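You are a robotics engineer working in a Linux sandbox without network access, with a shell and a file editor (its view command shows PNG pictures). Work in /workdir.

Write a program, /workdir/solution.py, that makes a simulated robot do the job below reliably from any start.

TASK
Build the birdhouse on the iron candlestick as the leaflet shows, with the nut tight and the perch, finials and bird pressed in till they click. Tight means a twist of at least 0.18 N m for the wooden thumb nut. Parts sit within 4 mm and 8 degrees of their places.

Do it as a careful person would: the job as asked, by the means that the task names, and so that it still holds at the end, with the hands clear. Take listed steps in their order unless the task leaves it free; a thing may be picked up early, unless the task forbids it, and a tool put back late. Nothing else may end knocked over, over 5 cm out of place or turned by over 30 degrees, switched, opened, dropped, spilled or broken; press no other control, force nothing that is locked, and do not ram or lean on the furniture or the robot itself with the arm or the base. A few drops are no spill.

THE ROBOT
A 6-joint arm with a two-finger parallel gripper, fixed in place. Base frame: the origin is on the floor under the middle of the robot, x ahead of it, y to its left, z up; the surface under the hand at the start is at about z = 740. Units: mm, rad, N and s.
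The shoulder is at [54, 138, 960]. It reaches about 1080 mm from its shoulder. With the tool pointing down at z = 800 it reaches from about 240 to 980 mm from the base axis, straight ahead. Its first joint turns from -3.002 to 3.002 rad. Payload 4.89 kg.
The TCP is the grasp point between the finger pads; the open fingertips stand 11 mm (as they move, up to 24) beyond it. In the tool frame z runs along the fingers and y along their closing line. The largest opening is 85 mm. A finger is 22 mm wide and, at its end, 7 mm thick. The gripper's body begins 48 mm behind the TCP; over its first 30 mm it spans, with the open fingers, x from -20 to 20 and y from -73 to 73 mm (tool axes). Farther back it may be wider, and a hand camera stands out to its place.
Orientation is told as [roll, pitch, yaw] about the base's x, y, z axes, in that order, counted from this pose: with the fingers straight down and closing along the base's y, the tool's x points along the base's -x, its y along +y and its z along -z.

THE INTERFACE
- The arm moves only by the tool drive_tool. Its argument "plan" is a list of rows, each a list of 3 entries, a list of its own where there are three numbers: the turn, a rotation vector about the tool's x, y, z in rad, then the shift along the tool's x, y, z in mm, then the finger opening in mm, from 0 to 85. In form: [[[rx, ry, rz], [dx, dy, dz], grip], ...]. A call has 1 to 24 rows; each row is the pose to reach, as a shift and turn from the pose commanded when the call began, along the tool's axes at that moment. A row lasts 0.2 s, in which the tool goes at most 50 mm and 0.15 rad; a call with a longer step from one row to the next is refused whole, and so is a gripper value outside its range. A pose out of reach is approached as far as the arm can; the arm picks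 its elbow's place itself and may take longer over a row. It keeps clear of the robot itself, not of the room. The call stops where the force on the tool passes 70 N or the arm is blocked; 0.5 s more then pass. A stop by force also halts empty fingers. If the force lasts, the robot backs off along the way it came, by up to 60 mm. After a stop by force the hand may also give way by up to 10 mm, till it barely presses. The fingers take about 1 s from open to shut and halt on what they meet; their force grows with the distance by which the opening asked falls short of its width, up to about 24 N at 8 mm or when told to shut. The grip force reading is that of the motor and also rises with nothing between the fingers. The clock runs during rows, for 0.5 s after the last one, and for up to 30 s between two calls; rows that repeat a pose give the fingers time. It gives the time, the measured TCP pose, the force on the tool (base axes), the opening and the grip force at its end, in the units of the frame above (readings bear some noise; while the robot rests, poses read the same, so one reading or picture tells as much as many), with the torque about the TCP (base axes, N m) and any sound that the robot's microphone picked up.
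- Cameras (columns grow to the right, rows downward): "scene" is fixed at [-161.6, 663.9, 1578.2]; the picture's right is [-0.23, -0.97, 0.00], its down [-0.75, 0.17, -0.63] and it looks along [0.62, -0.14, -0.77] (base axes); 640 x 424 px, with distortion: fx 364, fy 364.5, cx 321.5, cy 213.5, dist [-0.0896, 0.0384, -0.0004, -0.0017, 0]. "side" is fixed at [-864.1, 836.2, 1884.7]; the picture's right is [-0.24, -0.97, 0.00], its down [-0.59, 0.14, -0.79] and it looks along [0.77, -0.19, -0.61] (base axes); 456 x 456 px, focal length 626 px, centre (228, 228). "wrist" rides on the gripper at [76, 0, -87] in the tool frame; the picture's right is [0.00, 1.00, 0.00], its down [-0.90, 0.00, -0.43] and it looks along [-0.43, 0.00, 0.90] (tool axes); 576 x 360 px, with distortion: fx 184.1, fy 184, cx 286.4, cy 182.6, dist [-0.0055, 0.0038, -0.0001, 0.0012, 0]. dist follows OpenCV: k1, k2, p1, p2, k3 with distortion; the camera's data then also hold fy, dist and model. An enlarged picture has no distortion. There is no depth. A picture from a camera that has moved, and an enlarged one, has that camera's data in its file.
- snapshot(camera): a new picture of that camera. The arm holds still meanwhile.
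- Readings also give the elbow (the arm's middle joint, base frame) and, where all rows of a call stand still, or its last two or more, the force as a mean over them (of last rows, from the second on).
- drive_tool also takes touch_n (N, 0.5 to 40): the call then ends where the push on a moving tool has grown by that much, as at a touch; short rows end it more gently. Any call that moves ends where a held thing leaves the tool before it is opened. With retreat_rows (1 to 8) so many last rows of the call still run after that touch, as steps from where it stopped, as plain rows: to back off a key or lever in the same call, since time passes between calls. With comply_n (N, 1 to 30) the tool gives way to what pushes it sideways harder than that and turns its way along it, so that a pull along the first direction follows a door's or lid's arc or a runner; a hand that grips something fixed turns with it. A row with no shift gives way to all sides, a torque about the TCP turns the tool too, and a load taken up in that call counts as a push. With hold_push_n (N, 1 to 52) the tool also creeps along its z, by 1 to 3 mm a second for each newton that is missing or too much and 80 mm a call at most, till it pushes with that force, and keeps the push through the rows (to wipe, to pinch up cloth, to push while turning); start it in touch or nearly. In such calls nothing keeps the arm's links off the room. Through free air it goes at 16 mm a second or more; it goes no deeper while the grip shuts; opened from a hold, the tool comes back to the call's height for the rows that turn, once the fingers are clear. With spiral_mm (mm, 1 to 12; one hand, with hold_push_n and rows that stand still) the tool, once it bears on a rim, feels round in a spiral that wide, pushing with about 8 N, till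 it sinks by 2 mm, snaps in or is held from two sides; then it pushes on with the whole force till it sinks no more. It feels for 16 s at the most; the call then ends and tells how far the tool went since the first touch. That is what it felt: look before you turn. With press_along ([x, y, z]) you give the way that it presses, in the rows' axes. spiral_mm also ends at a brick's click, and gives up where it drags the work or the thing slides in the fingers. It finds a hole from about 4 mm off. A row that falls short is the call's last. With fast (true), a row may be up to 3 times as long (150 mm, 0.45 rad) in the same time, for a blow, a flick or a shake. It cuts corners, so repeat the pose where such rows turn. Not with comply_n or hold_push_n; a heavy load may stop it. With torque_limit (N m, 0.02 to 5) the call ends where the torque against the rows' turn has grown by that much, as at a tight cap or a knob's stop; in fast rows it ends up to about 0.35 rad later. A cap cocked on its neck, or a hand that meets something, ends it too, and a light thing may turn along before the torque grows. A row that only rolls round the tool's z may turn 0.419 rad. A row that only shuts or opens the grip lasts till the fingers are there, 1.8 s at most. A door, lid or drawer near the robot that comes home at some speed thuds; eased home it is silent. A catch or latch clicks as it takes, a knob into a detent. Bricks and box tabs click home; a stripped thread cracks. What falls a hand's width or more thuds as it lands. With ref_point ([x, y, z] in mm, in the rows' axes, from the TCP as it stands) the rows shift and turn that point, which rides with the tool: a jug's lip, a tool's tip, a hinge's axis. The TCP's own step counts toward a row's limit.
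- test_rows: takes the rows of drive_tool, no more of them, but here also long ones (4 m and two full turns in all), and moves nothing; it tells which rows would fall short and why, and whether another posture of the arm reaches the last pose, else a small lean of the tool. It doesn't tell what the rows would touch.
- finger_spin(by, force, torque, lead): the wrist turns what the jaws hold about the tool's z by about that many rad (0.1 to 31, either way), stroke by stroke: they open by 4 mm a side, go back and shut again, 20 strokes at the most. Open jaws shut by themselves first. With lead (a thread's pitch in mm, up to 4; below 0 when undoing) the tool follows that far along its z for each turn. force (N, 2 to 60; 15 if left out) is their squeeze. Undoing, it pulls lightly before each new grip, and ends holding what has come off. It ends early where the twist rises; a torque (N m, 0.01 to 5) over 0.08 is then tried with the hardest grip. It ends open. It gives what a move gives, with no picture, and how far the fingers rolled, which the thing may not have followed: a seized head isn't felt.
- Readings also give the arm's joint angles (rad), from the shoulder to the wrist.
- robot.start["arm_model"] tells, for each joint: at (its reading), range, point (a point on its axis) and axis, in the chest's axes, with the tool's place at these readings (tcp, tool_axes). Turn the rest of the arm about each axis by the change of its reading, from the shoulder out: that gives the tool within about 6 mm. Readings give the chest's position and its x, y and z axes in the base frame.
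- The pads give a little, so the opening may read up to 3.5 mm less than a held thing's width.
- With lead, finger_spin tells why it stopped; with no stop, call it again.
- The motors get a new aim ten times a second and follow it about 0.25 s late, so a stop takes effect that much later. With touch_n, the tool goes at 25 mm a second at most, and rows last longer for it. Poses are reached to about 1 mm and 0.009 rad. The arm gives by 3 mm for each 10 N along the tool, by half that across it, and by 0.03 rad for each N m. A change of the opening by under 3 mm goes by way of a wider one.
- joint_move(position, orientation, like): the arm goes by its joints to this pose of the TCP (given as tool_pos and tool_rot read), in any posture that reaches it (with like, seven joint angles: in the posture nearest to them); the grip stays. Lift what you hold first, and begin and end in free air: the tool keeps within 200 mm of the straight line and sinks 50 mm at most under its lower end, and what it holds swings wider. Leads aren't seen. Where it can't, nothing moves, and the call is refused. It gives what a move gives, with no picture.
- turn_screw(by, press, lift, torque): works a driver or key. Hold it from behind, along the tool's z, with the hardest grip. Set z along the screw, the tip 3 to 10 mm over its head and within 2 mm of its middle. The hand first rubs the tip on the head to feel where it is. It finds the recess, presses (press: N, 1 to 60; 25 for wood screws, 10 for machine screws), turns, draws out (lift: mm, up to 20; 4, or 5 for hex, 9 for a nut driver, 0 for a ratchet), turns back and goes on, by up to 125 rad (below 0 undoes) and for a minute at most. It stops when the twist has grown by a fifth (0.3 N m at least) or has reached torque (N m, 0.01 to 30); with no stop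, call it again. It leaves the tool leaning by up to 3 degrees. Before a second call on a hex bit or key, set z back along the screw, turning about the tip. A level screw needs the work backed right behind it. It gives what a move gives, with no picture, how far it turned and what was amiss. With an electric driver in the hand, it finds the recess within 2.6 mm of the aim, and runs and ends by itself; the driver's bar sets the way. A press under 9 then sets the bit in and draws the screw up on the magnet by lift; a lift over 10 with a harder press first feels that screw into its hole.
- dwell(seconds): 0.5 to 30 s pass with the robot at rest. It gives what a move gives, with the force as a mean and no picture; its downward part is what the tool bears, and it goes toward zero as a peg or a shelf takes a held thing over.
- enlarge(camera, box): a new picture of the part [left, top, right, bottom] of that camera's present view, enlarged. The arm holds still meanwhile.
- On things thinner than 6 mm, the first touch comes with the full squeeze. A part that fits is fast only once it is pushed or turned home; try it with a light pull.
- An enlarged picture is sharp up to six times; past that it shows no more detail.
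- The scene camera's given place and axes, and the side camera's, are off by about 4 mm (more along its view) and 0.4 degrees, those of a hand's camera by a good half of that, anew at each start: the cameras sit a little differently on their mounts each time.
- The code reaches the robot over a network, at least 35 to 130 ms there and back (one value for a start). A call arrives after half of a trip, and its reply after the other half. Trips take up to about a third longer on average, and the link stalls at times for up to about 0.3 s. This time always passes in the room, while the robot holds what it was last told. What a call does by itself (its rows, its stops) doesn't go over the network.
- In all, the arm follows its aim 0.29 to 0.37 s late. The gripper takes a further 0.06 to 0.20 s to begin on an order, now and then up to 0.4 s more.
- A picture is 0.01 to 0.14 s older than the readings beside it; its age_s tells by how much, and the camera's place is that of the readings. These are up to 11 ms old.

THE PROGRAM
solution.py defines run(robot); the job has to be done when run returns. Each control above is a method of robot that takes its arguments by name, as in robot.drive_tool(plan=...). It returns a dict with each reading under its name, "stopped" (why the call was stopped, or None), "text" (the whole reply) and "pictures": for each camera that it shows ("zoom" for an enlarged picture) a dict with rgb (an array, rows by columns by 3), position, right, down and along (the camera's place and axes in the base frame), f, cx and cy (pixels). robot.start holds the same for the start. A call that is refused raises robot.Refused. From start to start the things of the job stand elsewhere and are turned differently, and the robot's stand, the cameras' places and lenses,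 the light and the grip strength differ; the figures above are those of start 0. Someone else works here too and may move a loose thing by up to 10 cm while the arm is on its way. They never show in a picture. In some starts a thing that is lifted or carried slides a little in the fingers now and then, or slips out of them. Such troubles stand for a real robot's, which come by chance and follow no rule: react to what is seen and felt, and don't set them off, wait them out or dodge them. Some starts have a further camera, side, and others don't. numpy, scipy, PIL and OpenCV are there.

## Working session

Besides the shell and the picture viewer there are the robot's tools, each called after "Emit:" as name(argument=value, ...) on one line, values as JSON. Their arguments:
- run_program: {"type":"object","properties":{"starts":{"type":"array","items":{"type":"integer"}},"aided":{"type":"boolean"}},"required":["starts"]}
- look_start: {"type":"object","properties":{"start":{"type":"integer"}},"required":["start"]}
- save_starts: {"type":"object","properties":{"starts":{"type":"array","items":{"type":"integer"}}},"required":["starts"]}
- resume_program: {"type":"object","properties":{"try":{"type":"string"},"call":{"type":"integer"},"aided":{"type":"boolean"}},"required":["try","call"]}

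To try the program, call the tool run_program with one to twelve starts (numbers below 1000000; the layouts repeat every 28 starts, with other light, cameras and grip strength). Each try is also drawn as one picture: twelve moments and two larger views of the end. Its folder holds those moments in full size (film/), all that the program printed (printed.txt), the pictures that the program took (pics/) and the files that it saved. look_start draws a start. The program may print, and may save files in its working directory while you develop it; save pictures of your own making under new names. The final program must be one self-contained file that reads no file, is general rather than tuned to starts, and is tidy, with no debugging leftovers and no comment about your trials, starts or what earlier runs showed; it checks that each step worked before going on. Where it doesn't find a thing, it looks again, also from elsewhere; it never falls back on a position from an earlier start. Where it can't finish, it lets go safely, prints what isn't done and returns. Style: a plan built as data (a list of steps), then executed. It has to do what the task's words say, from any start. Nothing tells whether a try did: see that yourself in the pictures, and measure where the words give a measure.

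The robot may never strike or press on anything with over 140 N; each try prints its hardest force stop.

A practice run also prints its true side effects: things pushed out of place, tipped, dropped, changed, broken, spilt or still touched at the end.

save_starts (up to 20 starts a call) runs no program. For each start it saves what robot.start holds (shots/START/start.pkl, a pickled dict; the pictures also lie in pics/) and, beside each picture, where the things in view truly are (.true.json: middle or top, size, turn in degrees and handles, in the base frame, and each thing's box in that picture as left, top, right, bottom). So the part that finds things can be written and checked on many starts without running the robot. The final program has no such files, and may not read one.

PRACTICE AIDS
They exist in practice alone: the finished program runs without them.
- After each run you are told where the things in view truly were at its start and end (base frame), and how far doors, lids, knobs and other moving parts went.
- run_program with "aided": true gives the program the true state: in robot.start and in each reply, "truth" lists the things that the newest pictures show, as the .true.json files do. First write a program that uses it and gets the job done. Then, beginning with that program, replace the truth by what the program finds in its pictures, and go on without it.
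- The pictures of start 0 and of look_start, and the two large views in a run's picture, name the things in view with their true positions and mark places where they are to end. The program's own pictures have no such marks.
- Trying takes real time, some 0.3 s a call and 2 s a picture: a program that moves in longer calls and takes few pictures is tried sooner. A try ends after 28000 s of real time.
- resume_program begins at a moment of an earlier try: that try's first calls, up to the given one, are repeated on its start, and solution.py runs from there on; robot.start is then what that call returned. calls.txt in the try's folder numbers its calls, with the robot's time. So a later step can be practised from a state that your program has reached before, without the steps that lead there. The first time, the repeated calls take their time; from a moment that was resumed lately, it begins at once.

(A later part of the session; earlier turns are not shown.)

```bash
cd /workdir; cat src/d_arm.py; sed -n 1,260p src/e_plan.py
```

```text
# ---------------------------------------------------------------- moving

class Arm:
    """The robot's controls, in poses of the base frame."""

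    def __init__(self, robot):
        self.robot, self.mount, self.grip, self.heard = robot, CAMERA_MOUNT, 85.0, ""
        self.read(robot.start)
        self.aim = self.tool
        scene = robot.start["pictures"]["scene"]
        axes = Rotation.from_matrix(np.c_[scene["right"], scene["down"], scene["along"]])
        self.fixed = Pose(scene["position"], axes.as_matrix())

    def read(self, reply):
        self.reply = reply
        self.tool = Pose(reply["tool_pos"], Rotation.from_euler("xyz", reply["tool_rot"]).as_matrix() @ DOWN.R)
        self.opening, self.force = reply["grip_width"], np.array(reply["force"])
        self.heard += str(reply.get("heard") or "")

    def follow(self, waypoints, stride=45.0, **options):
        """Goes straight from one pose to the next. Returns why it was stopped, if it was."""
        poses = [self.aim]
        for goal in waypoints:
            start = poses[-1]
            step = start.inverse() @ goal
            count = max(1, math.ceil(np.linalg.norm(step.p) / stride), math.ceil(step.angle() / min(7, stride / 4)))
            poses += [start.towards(goal, (k + 1) / count) for k in range(count)]
        poses = poses[1:]
        while poses:
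            steps = [self.aim.inverse() @ pose for pose in poses[:24]]
            steps = list(itertools.takewhile(lambda s: s.angle() < 110, steps))
            goal, poses = poses[len(steps) - 1], poses[len(steps):]
            plan = [[s.rotvec().tolist(), s.p.tolist(), self.grip] for s in steps]
            self.read(self.robot.drive_tool(plan=plan, **options))
            strayed = np.linalg.norm(self.tool.p - goal.p) > 5 or {"comply_n", "hold_push_n"} & set(options)
            self.aim = self.tool if strayed or self.reply["stopped"] else goal.towards(self.tool, 0.35)
            if self.reply["stopped"]:
                return self.reply["stopped"]
        return None

    def set_grip(self, opening):
        self.grip = float(opening)
        self.read(self.robot.drive_tool(plan=[[[0, 0, 0], [0, 0, 0], self.grip]]))

    def rest(self, seconds=0.5):
        self.read(self.robot.dwell(seconds=seconds))

    def spin(self, **how):
        self.read(self.robot.finger_spin(**how))
        self.aim, self.grip = self.tool, self.opening

    def camera(self, name, tool):
        return tool @ self.mount if name == "wrist" else self.fixed

    def preview(self, tool, camera="wrist"):
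        """A view that tells what a camera would take in with the tool at a pose."""
        wide = self.robot.start["pictures"][camera]
        return View(wide["rgb"], wide["f"], (wide["cx"], wide["cy"]), self.camera(camera, tool),
                    hand_at(tool, self.opening))

    def look(self, points, margin=12.0, camera="wrist"):
        """An enlarged picture that takes in the points."""
        wide = self.robot.start["pictures"][camera]
        size, (k1, k2) = np.array(wide["rgb"].shape[1::-1], float), wide.get("dist", (0, 0))[:2]
        local = self.camera(camera, self.tool).inverse() @ points
        depth = np.maximum(local[:, 2:], 30)
        rays = local[:, :2] / depth
        square = np.minimum(1, (rays ** 2).sum(1, keepdims=True))
        pixels = rays * (1 + k1 * square + k2 * square ** 2) * wide["f"] + [wide["cx"], wide["cy"]]
        low, high = (pixels - margin * wide["f"] / depth).min(0), (pixels + margin * wide["f"] / depth).max(0)
        half = size / 2 * np.clip(((high - low) / size).max(), 1 / 6, 1)
        centre = np.clip((low + high) / 2, half, size - half)
        return self.enlarge(np.r_[centre - half, centre + half], camera)

    def enlarge(self, corners, camera="wrist"):
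        picture = self.robot.enlarge(camera=camera, box=[float(c) for c in corners])["pictures"]["zoom"]
        return View(picture["rgb"], picture["f"], (picture["cx"] - 0.5, picture["cy"] - 0.5),
                    self.camera(camera, self.tool), hand_at(self.tool, self.opening))

    def fingers(self):
        return Thing("fingers", Shape(pads(self.opening)), self.tool)

    def panorama(self):
        """A sharp picture of all that the hand's camera sees before the fingers, put together from six."""
        wide = self.robot.start["pictures"]["wrist"]
        size = np.array(wide["rgb"].shape[1::-1]) // 3
        rgb, centre = np.zeros((6 * size[1] - 8, 9 * size[0] - 12, 3), np.uint8), 3 * np.array([wide["cx"], wide["cy"]]) - 8
        for corner in itertools.product(range(3), range(2)):
            tile = self.enlarge(np.r_[corner * size, corner * size + size])
            scale = 3 * wide["f"] / tile.focal
            cv2.warpAffine(tile.rgb, np.c_[np.eye(2) * scale, centre - scale * tile.centre], rgb.shape[1::-1], rgb,
                           cv2.INTER_LINEAR, cv2.BORDER_TRANSPARENT)
        return View(rgb, 3 * wide["f"], centre, tile.camera, tile.hand)


def viewpoint(point, distance, yaw, tilt=0.0, above=10.0, aside=0.0):
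    """The tool pose that has a point at a distance from the camera, so far above and beside its axis."""
    attitude = turn("z", yaw) @ turn("y", tilt) @ DOWN
    return attitude.moved(point - attitude @ CAMERA_MOUNT @ turn("x", above) @ turn("y", aside) @ (Z * distance))


def outward(point):
    return turn("z", polar(point)[1]) @ X


def drawn_in(tool):
    """The pose, moved towards the robot as far as the arm's reach demands."""
    while joints_for(tool)[1] < 4 and polar(tool.p)[0] > 400:
        tool = tool.moved(-2 * outward(tool.p))
    return tool


def rise(pose, height):
    path = []
    while pose.p[2] < height - 0.1:
        pose = drawn_in(pose.moved(Z * min(25, height - pose.p[2])))
        path.append(pose)
    return path


def swing(start, goal):
    """Poses from start to goal with the joints turning evenly, so that the wrist stays within its range."""
    a, b = joints_for(start)[0], joints_for(goal)[0]
    count = math.ceil(max(abs(b - a).max() / 0.11, np.linalg.norm(goal.p - start.p) / 40, 1))
    return [arm_at(a + (b - a) * k / count)[0] for k in range(1, count)] + [goal]


# ---------------------------------------------------------------- the plan

@dataclass(eq=False)
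class Spot:
    """A place for a part: on which thing (None: the table) and where on it.

    The part slides in by the depth along its own z, and may lean about its x by the play while it does.
    """
    base: str | None
    pose: Pose
    depth: float = 0.0
    play: float = 0.0


@dataclass(eq=False)
class Step:
    label: str
    shape: Shape
    spot: Spot
    finish: str = "set"


NUT_SPOT = Spot("floor", at(), STUD_Z - SEAT_Z)
PLAN = [
    Step("the floor on the candlestick", FLOOR, Spot("candlestick", at(z=SEAT_Z), 21)),
    Step("the nut", NUT, NUT_SPOT, "screw"),
    Step("the back gable", BACK_GABLE, Spot("floor", at(0, GABLE_Y, 0, 180), 11, 3)),
    Step("the front gable", FRONT_GABLE, Spot("floor", at(0, -GABLE_Y), 11, 3)),
    *[Step("a side wall", WALL, Spot("floor", at(x, 0, 0, 90), 84)) for x in (WALL_X, -WALL_X)],
    Step("the perch", PERCH, Spot("front gable", at(0, -6, PERCH_Z) @ turn("x", 90), 11), "click"),
    *[Step("a picket", PICKET, Spot("floor", at(x, PICKET_Y, -9), 9, 3)) for x in PICKET_XS],
    Step("the roof", ROOF, Spot("floor", at(z=56.4), 16)),
    *[Step("a finial", FINIAL, Spot("roof", at(0, y, RIDGE_Z), 11), "click") for y in (FINIAL_Y, -FINIAL_Y)],
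    Step("the bird", BIRD, Spot("roof", at(z=RIDGE_Z), 11), "click"),
]

# Where each part stands in its rack or tray.
HOMES = {name: Spot(group[0][0], pose, 14 if shape is WALL else 11, 0 if group[0][1] is TRAY else 3)
         for group in GROUPS for name, shape, pose in group[1:]}


# ---------------------------------------------------------------- grasps

APPROACH_GAP, RELEASE_GAP, SLOT_GAP = 16.0, 7.0, 6.0


@dataclass(eq=False)
class Grasp:
    """The tool's pose in a part's frame, the width held, and how much less it is liked than the best.

    A shallow grasp holds only the rim of a board; in a slotted one the fingers stand in slots of the part.
    """
    tool: Pose
    width: float
    cost: float = 0.0
    shallow: bool = False
    slotted: bool = False

    def opening(self, gap):
        return min(85.0, self.width + (SLOT_GAP if self.slotted else gap))


def both(*angles):
    return sorted({s * a for a in angles for s in (-1, 1)})


def pinches(point, beyond, width, tilts=(0,), leans=(0,), yaw=0, cost=0.0):
    """Grasps whose fingertips pass a point of the part by some way, with the hand either way round.

    Untilted, the fingers point down and close along y, turned by the yaw. The hand tilts about the closing line
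    and leans across it.
    """
    reach = fingertip(width) - beyond
    return [Grasp(at(*point, yaw) @ turn("y", tilt) @ turn("x", lean) @ at(z=reach, yaw=flip) @ DOWN,
                  width, cost + (tilt / 35) ** 2 + abs(lean) / 8)
            for tilt in tilts for lean in leans for flip in (0, 180)]


def edge_pinches(point, thickness, tilts, leans):
    """Grasps on the rim of a board with the hand leaning: so shallow that the board wedges without turning."""
    grasps = []
    for tilt, lean in itertools.product(tilts, leans):
        a = math.radians(abs(lean))
        depth = thickness * max(0.58, math.tan(a + 0.08))
        middle = np.array(point) + turn("y", tilt) @ (-Z * depth / 2)
        grasps += pinches(middle, (depth * math.cos(a) - thickness * math.sin(a)) / 2,
                          thickness * math.cos(a) + depth * math.sin(a), [tilt], [lean], cost=3 + (lean / 20) ** 2)
    return [replace(grasp, shallow=True) for grasp in grasps]


def low_pinches(points, up, closing, width, tilts=both(0, 32, 45, 58), cost=3.0, **kind):
    """Grasps for a part that lies with one of its directions up: the pads reach down to a point and no farther."""
    grasps = []
    for (rank, point), grasp in itertools.product(enumerate(points), pinches((0, 0, 0), 0, width, tilts)):
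        corners = grasp.tool @ np.concatenate(pads(width))
        lowest = corners[corners[:, 2] < corners[:, 2].min() + 0.3].mean(0)
        tool = Pose(point, np.c_[np.cross(closing, up), closing, up]) @ grasp.tool.moved(-lowest)
        grasps.append(Grasp(tool, width, cost + grasp.cost + rank / 2, **kind))
    return grasps


def grid(xs, ys, zs):
    return list(itertools.product(xs, ys, zs))


EAVES, SLOPE = (X - Z) / math.sqrt(2), (X + Z) / math.sqrt(2)
GABLE_GRASPS = [
    *pinches((0, 0, 107), 11, 12, both(0, 15, 30, 45)),
    *[g for s in (-1, 1) for g in pinches((s * 18, 0, 84), 6, 12, (s * 15, s * 30, s * 45), cost=1)],
    *[g for s in (-1, 1) for g in pinches((s * 26, 0, 80), 4, 12, (s * 60, s * 68, s * 76), cost=1)],
    *edge_pinches((0, 0, PEAK_Z), 12, both(0, 20, 40), both(5, 10, 15, 20, 25, 30, 35)),
    *low_pinches(grid((-WALL_X, WALL_X), [6.8], (45, 20)), Y, X, 23),
    *low_pinches(grid([0], (4, 0), (-10, -13)), -Y, X, 50),
    *low_pinches(grid([0], (-4, 0), (-10, -13)), Y, X, 50),
    *low_pinches([(0, 0, 6)], -Z, Y, 12, both(0, 30, 60))]
GRASPS = {
    FLOOR: [*low_pinches([(0, 0, -8.5)], Z, Y, 71.4, both(0, 15, 30, 45), 0, slotted=True),
            *low_pinches([(0, 0, -3.5)], -Z, Y, 71.4, both(0, 45), slotted=True),
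            *pinches((0, -63.2, 8), 5.5, 40, yaw=90, cost=3), *pinches((0, -63.2, 8), 5.5, 16.5, cost=4),
            *pinches((0, -63.2, 8), 2, 40, both(15, 30), yaw=90, cost=4)],
    NUT: [*pinches((0, 0, 9), 6, 34), *low_pinches([(0, 0, 3)], Z, Y, 34, both(20, 45, 55)),
          *low_pinches([(0, 0, 14)], -Z, Y, 34), *low_pinches([(-6, 0, 9)], X, Y, 34, [0])],
    BACK_GABLE: GABLE_GRASPS,
    FRONT_GABLE: GABLE_GRASPS,
    WALL: [*[g for x in (-15, 0, 15) for g in pinches((x, 0, 66), 10, 6, both(0, 12, 24, 36), cost=abs(x) / 20)],
           *edge_pinches((0, 0, 77), 6, [0], both(5, 10, 15, 20, 25)),
           *pinches((24, 0, 66), 6, 6, (30, 45, 60, 75), cost=2),
           *low_pinches(grid([0], (-1.2, 0.3), (52, 38.5, 66)), Y, X, 70.6),
           *low_pinches(grid((0, 22), (-1.2, 0.3), [38.5]), Y, Z, 77, cost=5)],
    PERCH: [*pinches((0, 0, 33.2), 8, 16, (30, 38, 45)), *low_pinches(grid((-6, -3.5), [0], [31]), X, Y, 16),
            *low_pinches([(-3.5, 0, 17)], X, Y, 10, both(0, 15), cost=5)],
    PICKET: [*pinches((0, 0, 36), 8, 6), *pinches((0, 0, 35), 4, 6, both(15, 25, 35)),
             *pinches((0, 0, 34), 1.5, 6, both(45, 55)), *pinches((0, 0, 29), 0, 14, both(50, 60), yaw=90),
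             *low_pinches(grid([0], (-1.2, 0.3), (32, 20, 8)), Y, X, 14),
             *low_pinches(grid((-4.5, 0), [0], (32, 14)), X, Y, 6)],
    ROOF: [*pinches((0, 0, 83), 9, 19, both(0, 15, 30), yaw=90),
           *[g for y in (-35, 35) for g in pinches((0, y, 83), 3, 19, both(45, 58), yaw=90, cost=2)],
           *low_pinches(grid([50], (0, -40, 40), [19.4]), EAVES, SLOPE, 5.4, both(0, 45))],
    FINIAL: [*pinches((0, 0, 17), 9, 17, both(0, 12, 24, 36)), *low_pinches(grid((-6.5, -4), [0], [16]), X, Y, 17)],
    BIRD: [*pinches((1.7, 0, 20.8), 9, 23, both(0, 15, 30), both(0, 8, 16)),
           *low_pinches(grid([-1.5], (-7, -4), [30]), Y, X, 63), *low_pinches(grid([-1.5], (7, 4), [30]), -Y, X, 63),
           *low_pinches([(0, -3, -4)], Y, X, 13.6, [0], 6), *low_pinches([(0, 3, -4)], -Y, X, 13.6, [0], 6)],
}


@functools.cache
def grasps_of(shape):
    """The grasps of a part at which the hand touches it with the pads alone, the best first."""
    part = Thing("part", shape, Pose())
    return sorted((g for g in GRASPS[shape] if g.slotted or hand_at(g.tool, g.opening(4)).gap(part, 1) > 0.5),
                  key=lambda g: g.cost)


# ---------------------------------------------------------------- keeping clear

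LINK_RADIUS = 62.0
MISS_COST, SLOT_COST, TABLE_COST = 2.0, 6.0, 14.0


def back_off(tool, distance):
    """The pose that far back along the fingers, drawn in as far as the arm's reach demands."""
    return drawn_in(tool @ at(z=-distance))


def posture_cost(tool):
    """Prefers a wrist far from its stop, the camera uppermost, and fingers that point away from the robot."""
    if tool.R[2, 2] > 0.2 or not reachable(tool):
        return math.inf
    joints, slack = joints_for(tool)
    return ((joints[5] / 3) ** 4 + max(0, -tool.R[2, 0]) + max(0, 1 - slack / 12)
            + 0.5 * math.hypot(*tool.R[:2, 2]) - 0.5 * tool.R[:, 2] @ outward(tool.p))


@dataclass
class Stance:
    """How a part stands in a spot while it is held: how it leans, and which of its like sides is which."""
    cost: float
    lean: Pose = None
    same: Pose = None


@dataclass
class Move:
    """With which grasp, opening and stance to pick a part up, and where to take it."""
    cost: float
    grasp: Grasp = None
    opening: float = 0.0
    stance: Stance = None
    spot: Spot = None


class Scene:
    """Where the things on the table are, and how the hand can move among them."""

    def __init__(self, table):
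        self.table, self.things, self.spots, self.area = table, {}, dict(HOMES), None
        self.misses = collections.Counter()

    def others(self, *things):
        names = {thing.name for thing in things if thing}
        return [t for t in self.things.values() if t.name not in names]

    def carrier(self, thing):
        spot = self.spots.get(thing.name)
        return self.carrier(self.things[spot.base]) if spot and spot.base else thing

    def group(self, thing):
        """All that stands together with a thing, the carrier first."""
        carrier = self.carrier(thing)
        return [carrier] + [t for t in self.others(carrier) if self.carrier(t) is carrier]

    def space(self, things, motion, far):
        """The room, up to far, that things would have among the rest of the kit after a motion."""
        return min((thing.moved(motion).gap(other, far) for thing in things for other in self.others(*things)
                    if other.shape is not LEAFLET), default=far)

    def pose_of(self, spot):
        return self.things[spot.base].pose @ spot.pose if spot.base else spot.pose

    def way_out(self, spot, lean):
        return (self.pose_of(spot) @ lean).R[:, 2] if spot.depth else Z

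    def free_place(self, part):
        """The roomiest point of the table amid the kit that the hand reaches with ease."""
        corners = np.concatenate([t.pose @ t.shape.points[::5] for t in self.others(part)])[:, :2]
        points = np.random.default_rng(0).dirichlet(np.full(len(self.area), 0.3), 600) @ self.area
        return np.r_[max(points, key=lambda p: np.linalg.norm(corners - p, axis=1).min()
                         - max(0, abs(polar(p)[0] - 620) - 80)), self.table]

    def room(self, tool, opening, obstacles, far, load=None):
        """The least room, up to far, round the hand, the arm's wrist and a load: (shape, pose in the hand)."""
        bodies = [hand_at(tool, opening)] + ([Thing("load", load[0], tool @ load[1])] if load else [])
        links = arm_at(joints_for(tool)[0])[1]
        gaps = [far, links[:, 2].min() - self.table - LINK_RADIUS]
        gaps += [body.corners()[:, 2].min() - self.table for body in bodies]
        for thing in obstacles:
            gaps += [body.gap(thing, far) for body in bodies]
            gaps.append(thing.shape.distance(thing.pose.inverse() @ links, far + LINK_RADIUS) - LINK_RADIUS)
        return min(gaps)

    def crowding(self, part, out, tool, width, opening, least):
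        """How cramped it is to come to a part, grasp it and draw it out, or the reverse."""
        if not reachable(tool.moved(out)):
            return math.inf
        others, room = self.others(part), 6.0
        for pose, size, obstacles in ((tool, width, others), (tool, opening, others), (tool.moved(out), width, others),
                                      (back_off(tool, 20), opening, [part, *others])):
            room = self.room(pose, size, obstacles, room)
            if room < least:
                return math.inf
        return (6 - room) / 3

    def stance(self, part, spot, grasp, gap, least=1.5):
        """The best way for a part to stand in a spot with the hand on it."""
        pose, ways = self.pose_of(spot), []
        for lean in both(0, 0 if grasp.shallow else spot.play):
            for same in SYMMETRIES[part.shape]:
                tool = pose @ turn("x", lean) @ same @ grasp.tool
                askew = spot is NUT_SPOT and (tool.R[2, 2] > -0.998 or math.dist(tool.p[:2], pose.p[:2]) > 2.5)
                ways.append(Stance(math.inf if askew else posture_cost(tool) + abs(lean) / 5, turn("x", lean), same))
```

```bash
cd /workdir; sed -n 260,440p src/e_plan.py
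```

```text
                ways.append(Stance(math.inf if askew else posture_cost(tool) + abs(lean) / 5, turn("x", lean), same))
        best = Stance(math.inf)
        for way in sorted(ways, key=lambda w: w.cost):
            if way.cost < best.cost - 0.1:
                standing = Thing(part.name, part.shape, pose @ way.lean @ way.same)
                way.cost += self.crowding(standing, self.way_out(spot, way.lean) * (spot.depth + 4),
                                          standing.pose @ grasp.tool, grasp.width, grasp.opening(gap), least)
                best = min(best, way, key=lambda w: w.cost)
        return best

    def stations(self, part):
        """Vacant spots where a part can stand while the hand changes its grasp: slots first, then the table."""
        kin = next((kin for kin in (GABLES, (PERCH, FINIAL, BIRD)) if part.shape in kin), [part.shape])
        spots = [HOMES[name] for group in GROUPS for name, shape, _ in group[1:] if shape in kin]
        spots += [step.spot for step in PLAN if step.shape in kin and kin is GABLES]
        yaws = [180] if kin is GABLES else range(60, 360, 60) if part.shape is BIRD else []
        spots += [replace(spot, pose=spot.pose @ at(yaw=yaw)) for spot in spots for yaw in yaws]
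        place = self.free_place(part)
        return [s for s in spots if self.is_vacant(s, part)] + [
            Spot(None, at(*place, yaw) @ rest) for rest in rests(part.shape) for yaw in range(0, 360, 45)]

    def is_vacant(self, spot, part=None):
        return all(math.dist(t.pose.p, self.pose_of(spot).p) > 10 for t in self.others(part) if t.name != spot.base)

    def is_supported(self, part, motion):
        """Whether a part could lie where a motion takes it: on something and not inside it."""
        moved = part.moved(motion)
        height = moved.corners()[:, 2].min() - self.table
        return (height > -5 and buried(moved.pose @ part.shape.inner, self.others(part), self.table).mean() < 0.3
                and min(height, self.space([part], motion, 6)) < 6)

    def sits_in(self, part, spot):
        shift, angle = misplacement(part, self.pose_of(spot))
        return shift < 3.5 and angle < 7

    def spot_of(self, part, spots):
        """The spot that a part stands in, if any; only a likeness of it, if the part does not sit as it should."""
        for spot in spots:
            local = self.pose_of(spot).inverse() @ part.pose
            if math.hypot(*local.p[:2]) < 9 and -6 < local.p[2] < spot.depth and local.R[2, 2] > 0.85:
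                return spot if self.sits_in(part, spot) else replace(spot, play=0)
        return None

    def source(self, part):
        """The spot that a part is in, just as it stands."""
        return replace(self.spots.get(part.name) or Spot(None, None), base=None, pose=part.pose)

    def next_move(self, part, goal, gap=APPROACH_GAP, least=1.5):
        """The first move of the cheapest chain that takes a part to its goal, by way of stations if need be."""
        stance = functools.cache(functools.partial(self.stance, part))

        def best_move(here, there, limit):
            best = Move(limit)
            for grasp in itertools.takewhile(lambda g: g.cost < best.cost - 0.1, grasps_of(part.shape)):
                pick = stance(here, grasp, gap, least)
                cost = grasp.cost + pick.cost + MISS_COST * self.misses[part.name, grasp]
                if cost < best.cost:
                    cost += stance(there, grasp, RELEASE_GAP, least).cost
                    best = min(best, Move(cost, grasp, grasp.opening(gap), pick, there), key=lambda move: move.cost)
            return best

        reached, waiting = {self.source(part): (0.0, None)}, [goal, *self.stations(part)]
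        while reached:
            here = min(reached, key=lambda spot: reached[spot][0])
            total, first = reached.pop(here)
            if here is goal:
                return first
            waiting = [spot for spot in waiting if spot is not here]
            for there in waiting:
                base = total + (0 if there is goal else SLOT_COST if there.base else TABLE_COST)
                move = best_move(here, there, min(reached.get(s, [math.inf])[0] for s in (there, goal)) - base)
                if move.grasp:
                    reached[there] = (base + move.cost, first or move)
        return None

    def rough_move(self, part):
        """A move that takes hold of a loose part anyhow, only to lay it down where there is more room."""
        centre, points, grasps = part.pose @ part.shape.centre, part.pose @ part.shape.points, []
        for yaw, aside in itertools.product(range(0, 180, 12), both(0, 4, 8)):
            frame = at(*centre, yaw) @ at(aside)
            band = frame.inverse() @ points
            band = band[abs(band[:, 0]) < 11]
            low, high = band[:, 1].min(), band[:, 1].max()
            left, right = (band[abs(band[:, 1] - side) < 1, 0] for side in (low, high))
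            skew = max(0, left.min() - right.max(), right.min() - left.max()) / (high - low)
            if high - low < 78 and skew < 0.6:
                tips = frame @ [(0, (low + high) / 2, band[:, 2].min() + up) for up in (2.5, 4)]
                grasps += low_pinches(tips, Z, frame.R[:, 1], high - low, cost=8 * skew + abs(aside) / 4)
        costs = [grasp.cost + posture_cost(grasp.tool) for grasp in grasps]
        for gap, grasp in itertools.product((14, 6), [grasps[i] for i in np.argsort(costs) if costs[i] < math.inf]):
            if self.crowding(part, Z * 12, grasp.tool, grasp.width, grasp.opening(gap), 1) < math.inf:
                grasp = replace(grasp, tool=part.pose.inverse() @ grasp.tool)
                return Move(0, grasp, grasp.opening(gap), Stance(0, Pose(), Pose()))
        return None

    def pressing(self, things, points, way):
        """The handiest tool pose with the shut fingertips on one of the points of some things, to drag them a way."""
        touches = [touch for yaw in range(0, 180, 20)
                   for touch in low_pinches(points, Z, at(yaw=yaw) @ Y, 1, both(0, 30, 45, 58))]
        others = self.others(*things)
        costs = [touch.cost + posture_cost(touch.tool) + posture_cost(touch.tool.moved(way)) for touch in touches]
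        for tool in (touches[i].tool for i in np.argsort(costs) if costs[i] < math.inf):
            if (all(self.room(tool.moved(way * share), 1, others, 3) >= 3 for share in (0, 1, 0.5, 0.25, 0.75))
                    and self.room(tool.moved(Z * 4), 1, things, 1.5) >= 1.5
                    and self.room(back_off(tool.moved(Z * 6), 40), 1, self.others(), 5) >= 5):
                return tool
        return None

    def nearer(self, rack):
        """How to drag a rack a little towards the robot: the tool's pose and its way."""
        side = -np.sign(rack.pose.R[:, 1] @ outward(rack.pose.p))
        for way in (rack.pose.R[:, 1] * side * length for length in (42, 30, 18)):
            tool = self.pressing(self.group(rack), [rack.pose @ (0, 10 * side, rack.shape.high[2])], way)
            if tool and self.space(self.group(rack), Pose(way), 5) >= 5:
                return tool, way
        return None

    def into_the_open(self, part):
        """How to drag a loose part to where there is more room round it and the hand reaches it more easily."""
        area, centre = ConvexHull(self.area).equations, part.pose @ part.shape.centre

        def merit(way):
            outside = max(0, (area @ np.r_[(centre + way)[:2], 1]).max())
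            return (self.space([part], Pose(way), 50) - max(0, polar(centre + way)[0] - 780) / 3 - outside / 2
                    - np.linalg.norm(way) / 20)

        points = [centre, *sorted(part.pose @ part.shape.inner, key=lambda p: math.dist(p[:2], centre[:2]))[4::9]]
        columns = [point + np.arange(0, 60, 0.5)[:, None] * Z for point in points]
        tops = [top for column in columns for top in column[part.shape.depths(part.pose.inverse() @ column) < 0][-1:]]
        touching, ways = min(0, self.space([part], Pose(Z * 2), 1)), []
        for heading in (at(yaw=yaw) @ X for yaw in range(0, 360, 20)):
            free = itertools.takewhile(lambda d: self.space([part], Pose(heading * d + Z * 2), 1) > touching - 0.5,
                                       range(5, 165, 5))
            ways += [heading * length for length in free if length % 20 == 0]
        for way in sorted(ways, key=merit, reverse=True)[:25]:
            tool = self.pressing([part], tops, way)
            if tool:
                return tool, way
        return None

    def route(self, start, goal, opening, obstacles, load):
        """The lowest way from one tool pose to another that keeps well clear: aside if need be, up, across and down."""
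        ends = [(pose, self.room(pose, opening, obstacles, 25, load)) for pose in (start, goal)]
        scant = min(3, *(room for _, room in ends)) - 1.5

        def spare(poses, worst=-12.0):
            """By how much the poses fall short of the room that is wanted, which grows away from the ends."""
            least = 0.0
            for pose in itertools.takewhile(lambda _: least > worst, poses):
                wanted = min(25, *(room - 1 + 0.2 * np.linalg.norm(pose.p - end.p) for end, room in ends))
                room = self.room(pose, opening, obstacles, wanted, load)
                least = min(least, room - wanted if room > scant else -math.inf)
            return least

        def sidestep(end):
            ways = [[end], *([end.moved(at(yaw=yaw) @ X * length * share) for share in (0, 0.3, 0.6, 1)]
                             for length in (25, 50, 90) for yaw in range(0, 360, 45))]
            return max((way for way in ways if way == [end] or reachable(way[-1])),
                       key=lambda way: min(-3, spare(way + rise(way[-1], end.p[2] + 200))))

        best = (-12.0, None)
        for leave in (lambda end: [end]), sidestep:
            out, back = leave(start), leave(goal)
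            for height in max(start.p[2], goal.p[2]) + np.arange(0, 330, 30):
                up, down = out + rise(out[-1], height), (back + rise(back[-1], height))[::-1]
                legs = [up[1:], swing(up[-1], down[0]), down[1:]]
                best = max(best, (spare(itertools.chain(*legs), best[0]), legs), key=lambda b: b[0])
                if best[0] > -0.1:
                    break
            if best[0] > -6:
                break
        if not best[1]:
            raise Trouble("there is no clear way for the hand")
        return best[1]
```

```bash
cd /workdir; sed -n 1,330p src/f_build.py
```

```text
# ---------------------------------------------------------------- building

SURE, FAIR, FAINT = 0.52, 0.38, 0.25
OVERVIEWS = ((0, 750), (0, 600), (18, 700), (-18, 700), (10, 880), (-10, 880))
SCANS = ((0, -10, 0), (50, -20, 0), (-50, -20, 0), (0, -10, 45), (0, -10, -45), (0, 15, 0))
NUDGES = ((0, 0), (0, 1.6), (0, -1.6), (1.6, 0), (-1.6, 0))
GABLE_LEANS = (4.5, 6.5, 2.5)
ATTEMPTS, SHIFTS = 24, 6


class Builder:
    def __init__(self, robot):
        self.robot, self.arm, self.scene = robot, Arm(robot), Scene(TABLE_Z)
        self.held, self.grasp, self.snug, self.lost = None, None, 0.0, None
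        self.built, self.shifts = {}, collections.Counter()
        eye, along = self.arm.fixed.p, self.arm.fixed.R[:, 2]
        self.bearing = polar(eye + along * (TABLE_Z - eye[2]) / along[2])[1]

    # -- going about

    def load(self):
        return self.held and (self.held.shape, self.grasp.tool.inverse())

    def go(self, poses, stride, **options):
        """Follows the poses, minding the part in the hand. Returns whether the hand was stopped."""
        stopped = self.arm.follow(poses, stride, **options)
        self.mind_part()
        return bool(stopped)

    def mind_part(self):
        if self.held:
            self.held.pose = self.arm.tool @ self.grasp.tool.inverse()
            if self.arm.opening < 1.5 or "left the tool" in (self.arm.reply["stopped"] or ""):
                self.held, self.lost = None, self.held
                raise Trouble(f"the {self.lost.name} slipped out")

    def obstacles(self):
        return self.scene.others(self.held, self.lost)

    def is_clear(self, tool, room):
        return reachable(tool) and self.scene.room(tool, self.arm.grip, self.obstacles(), room, self.load()) >= room

    def travel(self, goal):
        """Takes the hand to a pose. A part is carried low for as much of the way as is clear."""
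        arm, low = self.arm, []
        if self.held and goal.p[2] > arm.aim.p[2] + 60:
            low = swing(arm.aim, goal.moved(Z * (arm.aim.p[2] - goal.p[2])))
            low = list(itertools.takewhile(lambda pose: self.is_clear(pose, 15), low))
            while low and not self.is_clear(low[-1], 35):
                low.pop()
        start, opening = low[-1] if low else arm.aim, max(arm.opening, arm.grip)
        for leg in (low, *self.scene.route(start, goal, opening, self.obstacles(), self.load())):
            if leg and (self.go(leg, 30 if self.held else 45) or np.linalg.norm(arm.force) > 6):
                raise Trouble("the hand was stopped on its way")

    # -- finding things

    def look(self, things, margin=12.0):
        self.arm.rest()
        self.mind_part()
        return self.arm.look(np.concatenate([t.corners() for t in things]), margin)

    def table_point(self, radius, aside=0.0):
        return at(*SHOULDER[:2], self.scene.table, self.bearing + aside) @ (X * radius)

    def overview(self, aside, radius):
        self.travel(viewpoint(self.table_point(radius, aside), 660, self.bearing + aside, -20, 15))
        self.arm.rest()
        return self.arm.panorama()

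    def scans(self, middle, radius):
        """Views of a round patch, each from elsewhere."""
        patch = Thing("patch", Shape([lathe((radius, -20), (radius, 20))]), Pose(middle))
        for yaw, tilt, aside in SCANS:
            pose = drawn_in(viewpoint(middle, 200 + radius, polar(middle)[1] + yaw, tilt, 20, aside))
            for pose in (p for p in (pose, *rise(pose, pose.p[2] + 150)) if self.is_clear(p, 30)):
                self.travel(pose)
                yield self.look([patch], 0)
                break

    def match(self, things, views, spread, reach, start=Pose(), frame=None):
        """Fits things to views from a first guess at their motion. Returns how well they fit, and the motion."""
        others, frame = self.scene.others(self.lost, *things), start @ (frame or things[0].pose)
        motion, quality = fit([t.moved(start) for t in things], views, others, frame, spread, reach)
        if things != [self.held]:
            fitted = [t.moved(motion @ start) for t in things]
            quality *= math.sqrt(np.mean([view.coloured(fitted, others) for view in views]))
        return quality, motion @ start

    def adopt(self, things, matches, least=FAIR):
        """Moves the things as the best of the matches says, if that is good enough."""
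        score, motion = max(matches, key=lambda m: m[0], default=(0, None))
        if score >= least:
            for thing in things:
                thing.pose = motion @ thing.pose
        return score >= least

    def search(self, things, view, region, spread=ON_TABLE, least=FAIR):
        """Looks for things about where they were, and all over a round region of the table."""
        trials = [Pose(), *[Pose(at(yaw=a) @ (6 * X)) for a in range(0, 360, 60)]]
        if any(thing.shape.colour for thing in things):
            trials += Hunt(things, [view], self.scene.others(self.lost, *things), self.scene.table).on_table(region)
        matches = [self.match(things, [view], spread, reach, trial) for trial in trials for reach in (4, 9)]
        matches = [m for m in matches if m[0] >= least and self.scene.space(things, m[1], 1) > -4]
        return self.adopt(things, matches, least)

    def survey(self):
        """Finds the kit on the table."""
        missing = [[Thing(name, shape, at(z=TABLE_Z) @ pose) for name, shape, pose in group] for group in GROUPS]
        self.scene.things.clear()
        for number, (aside, radius) in enumerate(OVERVIEWS):
            view = self.overview(aside, radius)
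            for group in list(missing):
                region, least = (self.table_point(800), 520), SURE - 0.03 * number
                if group[0].shape is LEAFLET:
                    if "wall rack" not in self.scene.things:
                        continue
                    region, least = (self.scene.things["wall rack"].pose.p + 150 * outward(region[0]), 250), FAINT
                if self.search(group, view, region, ROUGHLY_ON_TABLE, least):
                    self.scene.things.update({t.name: t for t in group})
                    missing.remove(group)
            if not missing:
                self.scene.area = np.array([t.middle()[:2] for t in self.scene.others() if t.shape is not LEAFLET])
                return view
        raise Trouble("could not find the " + ", ".join(group[0].name for group in missing))

    def calibrate(self, overview):
        """Learns the table's height and how the cameras sit, from views of the kit with the hand turned about."""
        arm, scene, floor = self.arm, self.scene, self.scene.things["floor"]
        groups = [[scene.things[name] for name, _, _ in group] for group in GROUPS if group[0][1] is not LEAFLET]
        far = arm.look(np.concatenate([thing.corners() for group in groups for thing in group]), 10, "scene")
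        views = [overview]
        for yaw, tilt, aside in (-70, 0, -20), (0, -28, 0), (0, 0, 25), (70, 0, 20):
            self.travel(viewpoint(floor.middle(), 270, polar(floor.pose.p)[1] + yaw, tilt, 10, aside))
            views.append(self.look([floor], 30))
            if self.match([floor], views[-1:], (10, 10, 5, 0.6, 0.6, 3), 14)[0] < FAIR:
                raise Trouble("the floor has been moved")
        finger_view = arm.look(arm.fingers().corners(), 8)
        for group in GROUPS:
            carrier = scene.things[group[0][0]].pose
            for name, _, pose in group:
                scene.things[name].pose = at(*carrier.p[:2], TABLE_Z, carrier.yaw()) @ pose
        for reach in 14, 4:
            arm.mount = arm.mount @ calibrate(groups, views, finger_view, arm.fingers(), [], reach)
        if take_aim(far, [thing for group in groups for thing in group]) < FAINT:
            raise Trouble("the fixed camera does not show the kit as the hand's camera does")
        arm.mount = arm.mount @ calibrate(groups, views, finger_view, arm.fingers(), [far], 4)
        arm.fixed, scene.table = far.camera, scene.things["candlestick"].pose.p[2]
        leaflet = [scene.things["leaflet"]]
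        self.adopt(leaflet, [self.match(leaflet, [overview], ROUGHLY_ON_TABLE, reach) for reach in (4, 9)], FAINT)

    def locate(self, thing):
        """Makes sure of where a thing and all that stands with it are. Returns whether they are where they were."""
        things, before = self.scene.group(thing), thing.pose
        frame = Pose(things[0].middle())
        view, region = self.look(things, 20), (frame.p, things[0].shape.radius + 120)
        loose = things == [thing] and thing.shape in GRASPS
        matches = [self.match(things, [view], ON_TABLE, reach, frame=frame) for reach in (3, 8)]
        if (self.adopt(things, [m for m in matches if math.dist(m[1] @ frame.p, frame.p) < 3])
                or self.adopt(things, matches, SURE) or self.search(things, view, region, least=SURE if loose else FAIR)):
            return misplacement(thing, before)[0] < 12
        if loose or not any(self.search(things, view, region) for view in self.scans(*region)):
            self.lost = thing if loose else self.lost
            raise Trouble(f"the {things[0].name} is not to be found")
        return False

    def sightings(self, part, views, region, spots):
        """Where a loose part may be, in the spots or in any attitude over a region: (how likely, motion), best first."""
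        scene, found = self.scene, []
        top = part.shape.radius + max([scene.table] + [t.corners()[:, 2].max() for t in scene.others(part)
                                                       if math.dist(t.middle()[:2], region[0][:2]) < region[1] + 80])
        trials = [Pose(), *[scene.pose_of(spot) @ part.pose.inverse() for spot in spots],
                  *Hunt([part], views, scene.others(part), scene.table).anywhere(region, top)]
        for trial in trials:
            score, motion = self.match([part], views, (5, 5, 5, 10, 10, 10), 4, trial, Pose(part.middle()))
            if score > FAINT and scene.is_supported(part, motion):
                found.append((score + 0.12 * any(scene.sits_in(part.moved(motion), spot) for spot in spots), motion))
        return sorted(found, key=lambda sighting: -sighting[0])

    def pin_down(self, part, spots, least):
        """Makes sure from close by of how a loose part lies, and of the things round it. Returns how well it fits."""
        scene, region = self.scene, (part.middle(), part.shape.radius + 25)
        views = list(itertools.islice(self.scans(*region), 4))
        found = self.sightings(part, views, region, spots) if views else []
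        if self.adopt([part], found, least):
            upright = max((part.pose @ same for same in SYMMETRIES[part.shape]), key=lambda pose: pose.R[2, 2])
            part.pose, self.lost = squared(part.shape, upright), None
            self.settle(part, views)
            for carrier in {scene.carrier(t) for t in scene.others(part) if t.gap(part, 30) < 30}:
                things = scene.group(carrier)
                self.adopt(things, [self.match(things, views, (3, 3, 0.3, 0.1, 0.1, 2), r) for r in (3, 8)], SURE)
            scene.spots[part.name] = scene.spot_of(part, spots)
        return found[0][0] if found else 0.0

    def settle(self, part, views):
        """Where a part all but rests on the table or on a holder, takes it that it does."""
        scene, centre = self.scene, part.pose @ part.shape.centre
        tops = [t.corners()[:, 2].max() for t in scene.others(part) if not t.shape.colour and t.gap(part, 3) < 3]
        levels = []
        for top, rest, same in itertools.product((scene.table, *tops), rests(part.shape), SYMMETRIES[part.shape]):
            tilt = Rotation.align_vectors([Z], [part.pose.R @ (rest @ same).R[2]])[0]
            drop = top + (rest @ part.shape.centre)[2] - centre[2]
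            if abs(drop) < 3 and tilt.magnitude() < 0.1:
                levels.append(about(Pose(centre), Pose(Z * drop, tilt.as_matrix())))
        free = self.match([part], views, (1, 1, 1, 1, 1, 1), 2, frame=Pose(centre))[0]
        spread = (2, 2, 0.01, 0.01, 0.01, 3)
        self.adopt([part], [self.match([part], views, spread, 3, level, Pose(centre)) for level in levels], 0.8 * free)

    def recover(self, goal):
        """Finds the lost part: first round where it was last, then farther and farther off."""
        scene, part, last, searched, doubtful = self.scene, self.lost, self.lost.pose, [], []
        spots = [spot for spot in (goal, *scene.stations(part)) if spot.base]
        scene.spots[part.name], self.arm.grip = None, 85

        def found_in(views, region):
            part.pose = last
            for score, motion in self.sightings(part, views, region, spots)[:12]:
                part.pose = motion @ last
                if score > FAIR and all(math.dist(part.middle(), t.middle()) > part.shape.radius for _, t in doubtful):
                    doubtful.append((self.pin_down(part, spots, SURE), part.moved(Pose())))
                    if not self.lost:
                        return True
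            return False

        for place in sorted([part.middle()[:2], *scene.area], key=lambda p: math.dist(p, part.middle()[:2])):
            if all(math.dist(place, other) > 130 for other in searched):
                searched.append(place)
                region, views = (np.r_[place, scene.table + 30], 190), []
                for view in self.scans(*region):
                    views.append(view)
                    if len(views) % 3 == 0 and found_in(views, region):
                        return
        score, likeliest = max(doubtful, key=lambda d: d[0], default=(0, part))
        part.pose = likeliest.pose
        if score < FAIR or self.pin_down(part, spots, FAIR) < FAIR:
            raise Failure(f"the {part.name} is lost")

    def shown_from(self, tool, things, camera="wrist"):
        """How much of the things' edges a camera would see past the hand and its load."""
        view, load = self.arm.preview(tool, camera), self.held.moved(tool @ self.arm.tool.inverse())
        return sum(t.shape.weight[view.shown(t, [*self.obstacles(), load])].sum() for t in things)

    def lookout(self, things, tool):
        """A clear pose above a tool pose, or near it, from which the things show."""
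        poses = [drawn_in(tool.moved(Z * up)) for up in (45, 90)]
        poses += [drawn_in(tool.moved(at(yaw=a) @ (aside, 0, up))) for aside, up in ((100, 45), (160, 90))
                  for a in range(0, 360, 45)]
        best = (0, tool)
        for pose in (p for p in poses if self.is_clear(p, 15)):
            best = max(best, (self.shown_from(pose, things) if things else math.inf, pose), key=lambda b: b[0])
            if best[0] > 200:
                break
        return best[1]

    # -- minding the part in the hand

    def show_pose(self, lift, within):
        """A clear pose in which the fixed camera sees the part from the side of a finger.

        It is lifted by so much, and within that distance of the middle of the kit.
        """
        tool, eye, poses = self.arm.aim, self.arm.fixed.p, []
        inward = np.r_[self.scene.area.mean(0) - tool.p[:2], 0]
        point = tool.p + Z * lift + inward * max(0, 1 - within / np.linalg.norm(inward))
        point -= outward(point) * max(0, polar(point)[0] - 760)
        ray = (eye - point) / np.linalg.norm(eye - point)
        facing = at(*point, math.degrees(math.atan2(ray[1], ray[0])))
        for yaw, lean, aside in itertools.product(range(-180, 180, 20), (0, 15, 30, 45), both(0, 25)):
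            pose = about(facing, turn("yx", (-lean, aside))) @ Pose(point, turn("z", yaw).R @ tool.R)
            poses.append((abs(yaw) / 900 + math.hypot(lean, aside) / 60 - min(0.7, abs(pose.R[:, 1] @ ray)) * 2, pose))
        for _, pose in sorted(poses, key=lambda p: p[0]):
            links = arm_at(joints_for(pose)[0])[1] - point
            hidden = (np.linalg.norm(np.cross(links, ray), axis=1) < LINK_RADIUS + 10) & (links @ ray > 0)
            if not hidden.any() and self.is_clear(pose, 18):
                part = self.held.moved(pose @ self.arm.tool.inverse())
                if self.shown_from(pose, [part], "scene") > 8 + 0.4 * part.shape.radius:
                    return pose
        return None

    def examine(self):
        """Finds how the part sits in the fingers, from the hand's camera and the fixed one together."""
        arm, part = self.arm, self.held
        poses = (self.show_pose(lift, within) for lift in (40, 50, 70, 100, 140) for within in (240, 500))
        for least, pose in zip((SURE, SURE, FAIR), filter(None, poses)):
            self.travel(pose)
            near, frame = self.look([part], 15), arm.tool @ at(z=15)
            far = arm.look(part.corners(), 15, "scene")
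            spread = (4, 1, 4, 6 if self.grasp.shallow else 1.5, 8, 3)
            matches = [self.match([part], [near, far], spread, 3, frame=frame)]
            if matches[0][0] < SURE + 0.2:
                slides = [about(frame, at(x, 0, z) @ turn("y", angle))
                          for x, z, angle in grid(range(-12, 13, 3), range(-9, 22, 3), range(-90, 91, 2))]
                slides = Hunt([part], [near, far], self.obstacles(), self.scene.table).among(slides)
                slides += [about(frame, turn("x", angle)) for angle in both(5, 10, 16) if self.grasp.shallow]
                others = [self.match([part], [near, far], spread, 4, slide, frame) for slide in slides]
                best = max(others, key=lambda m: m[0])[1]
                others += [self.match([part], [near, far], spread, reach, best, frame) for reach in (5, 9, 14)]
                matches += [m for m in others if m[0] > matches[0][0] + 0.05]
            if self.adopt([part], matches, least):
                self.grasp = replace(self.grasp, tool=part.pose.inverse() @ arm.tool)
                self.snug = self.snugness(near)
                return
        raise Trouble(f"the {part.name} cannot be made out in the fingers")

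    def snugness(self, view):
        """How well the view bears out that the part sits in the fingers as it did."""
        return self.match([self.held], [view], (0.3, 0.3, 0.3, 0.7, 0.7, 0.7), 1.2, frame=self.arm.tool @ at(z=15))[0]

    def has_slid(self):
        """Looks whether the part still sits in the fingers as it did, and examines it if that is in doubt."""
        score, before = self.snugness(self.look([self.held], 15)), self.grasp.tool
        if score > 0.8 * self.snug:
            return False
        self.examine()
        if misplacement(self.held, self.arm.tool @ before.inverse())[0] < 1.5:
            self.snug = min(self.snug, score)
        return True

    # -- handling parts

    def drag(self, thing, tool, way):
        """Slides a thing, and all that stands in it, over the table with the fingertips pressed on its top."""
        arm, hold = self.arm, thing.pose.inverse() @ tool
        arm.grip = 0
        self.travel(back_off(tool.moved(Z * 8), 65))
        if not self.locate(thing):
            raise Trouble(f"the {thing.name} has been moved")
        self.shifts[thing.name] += thing.shape not in GRASPS
        tool = thing.pose @ hold
        self.go([back_off(tool.moved(Z * 6), 40), back_off(tool.moved(Z * 6), 20)], 12)
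```

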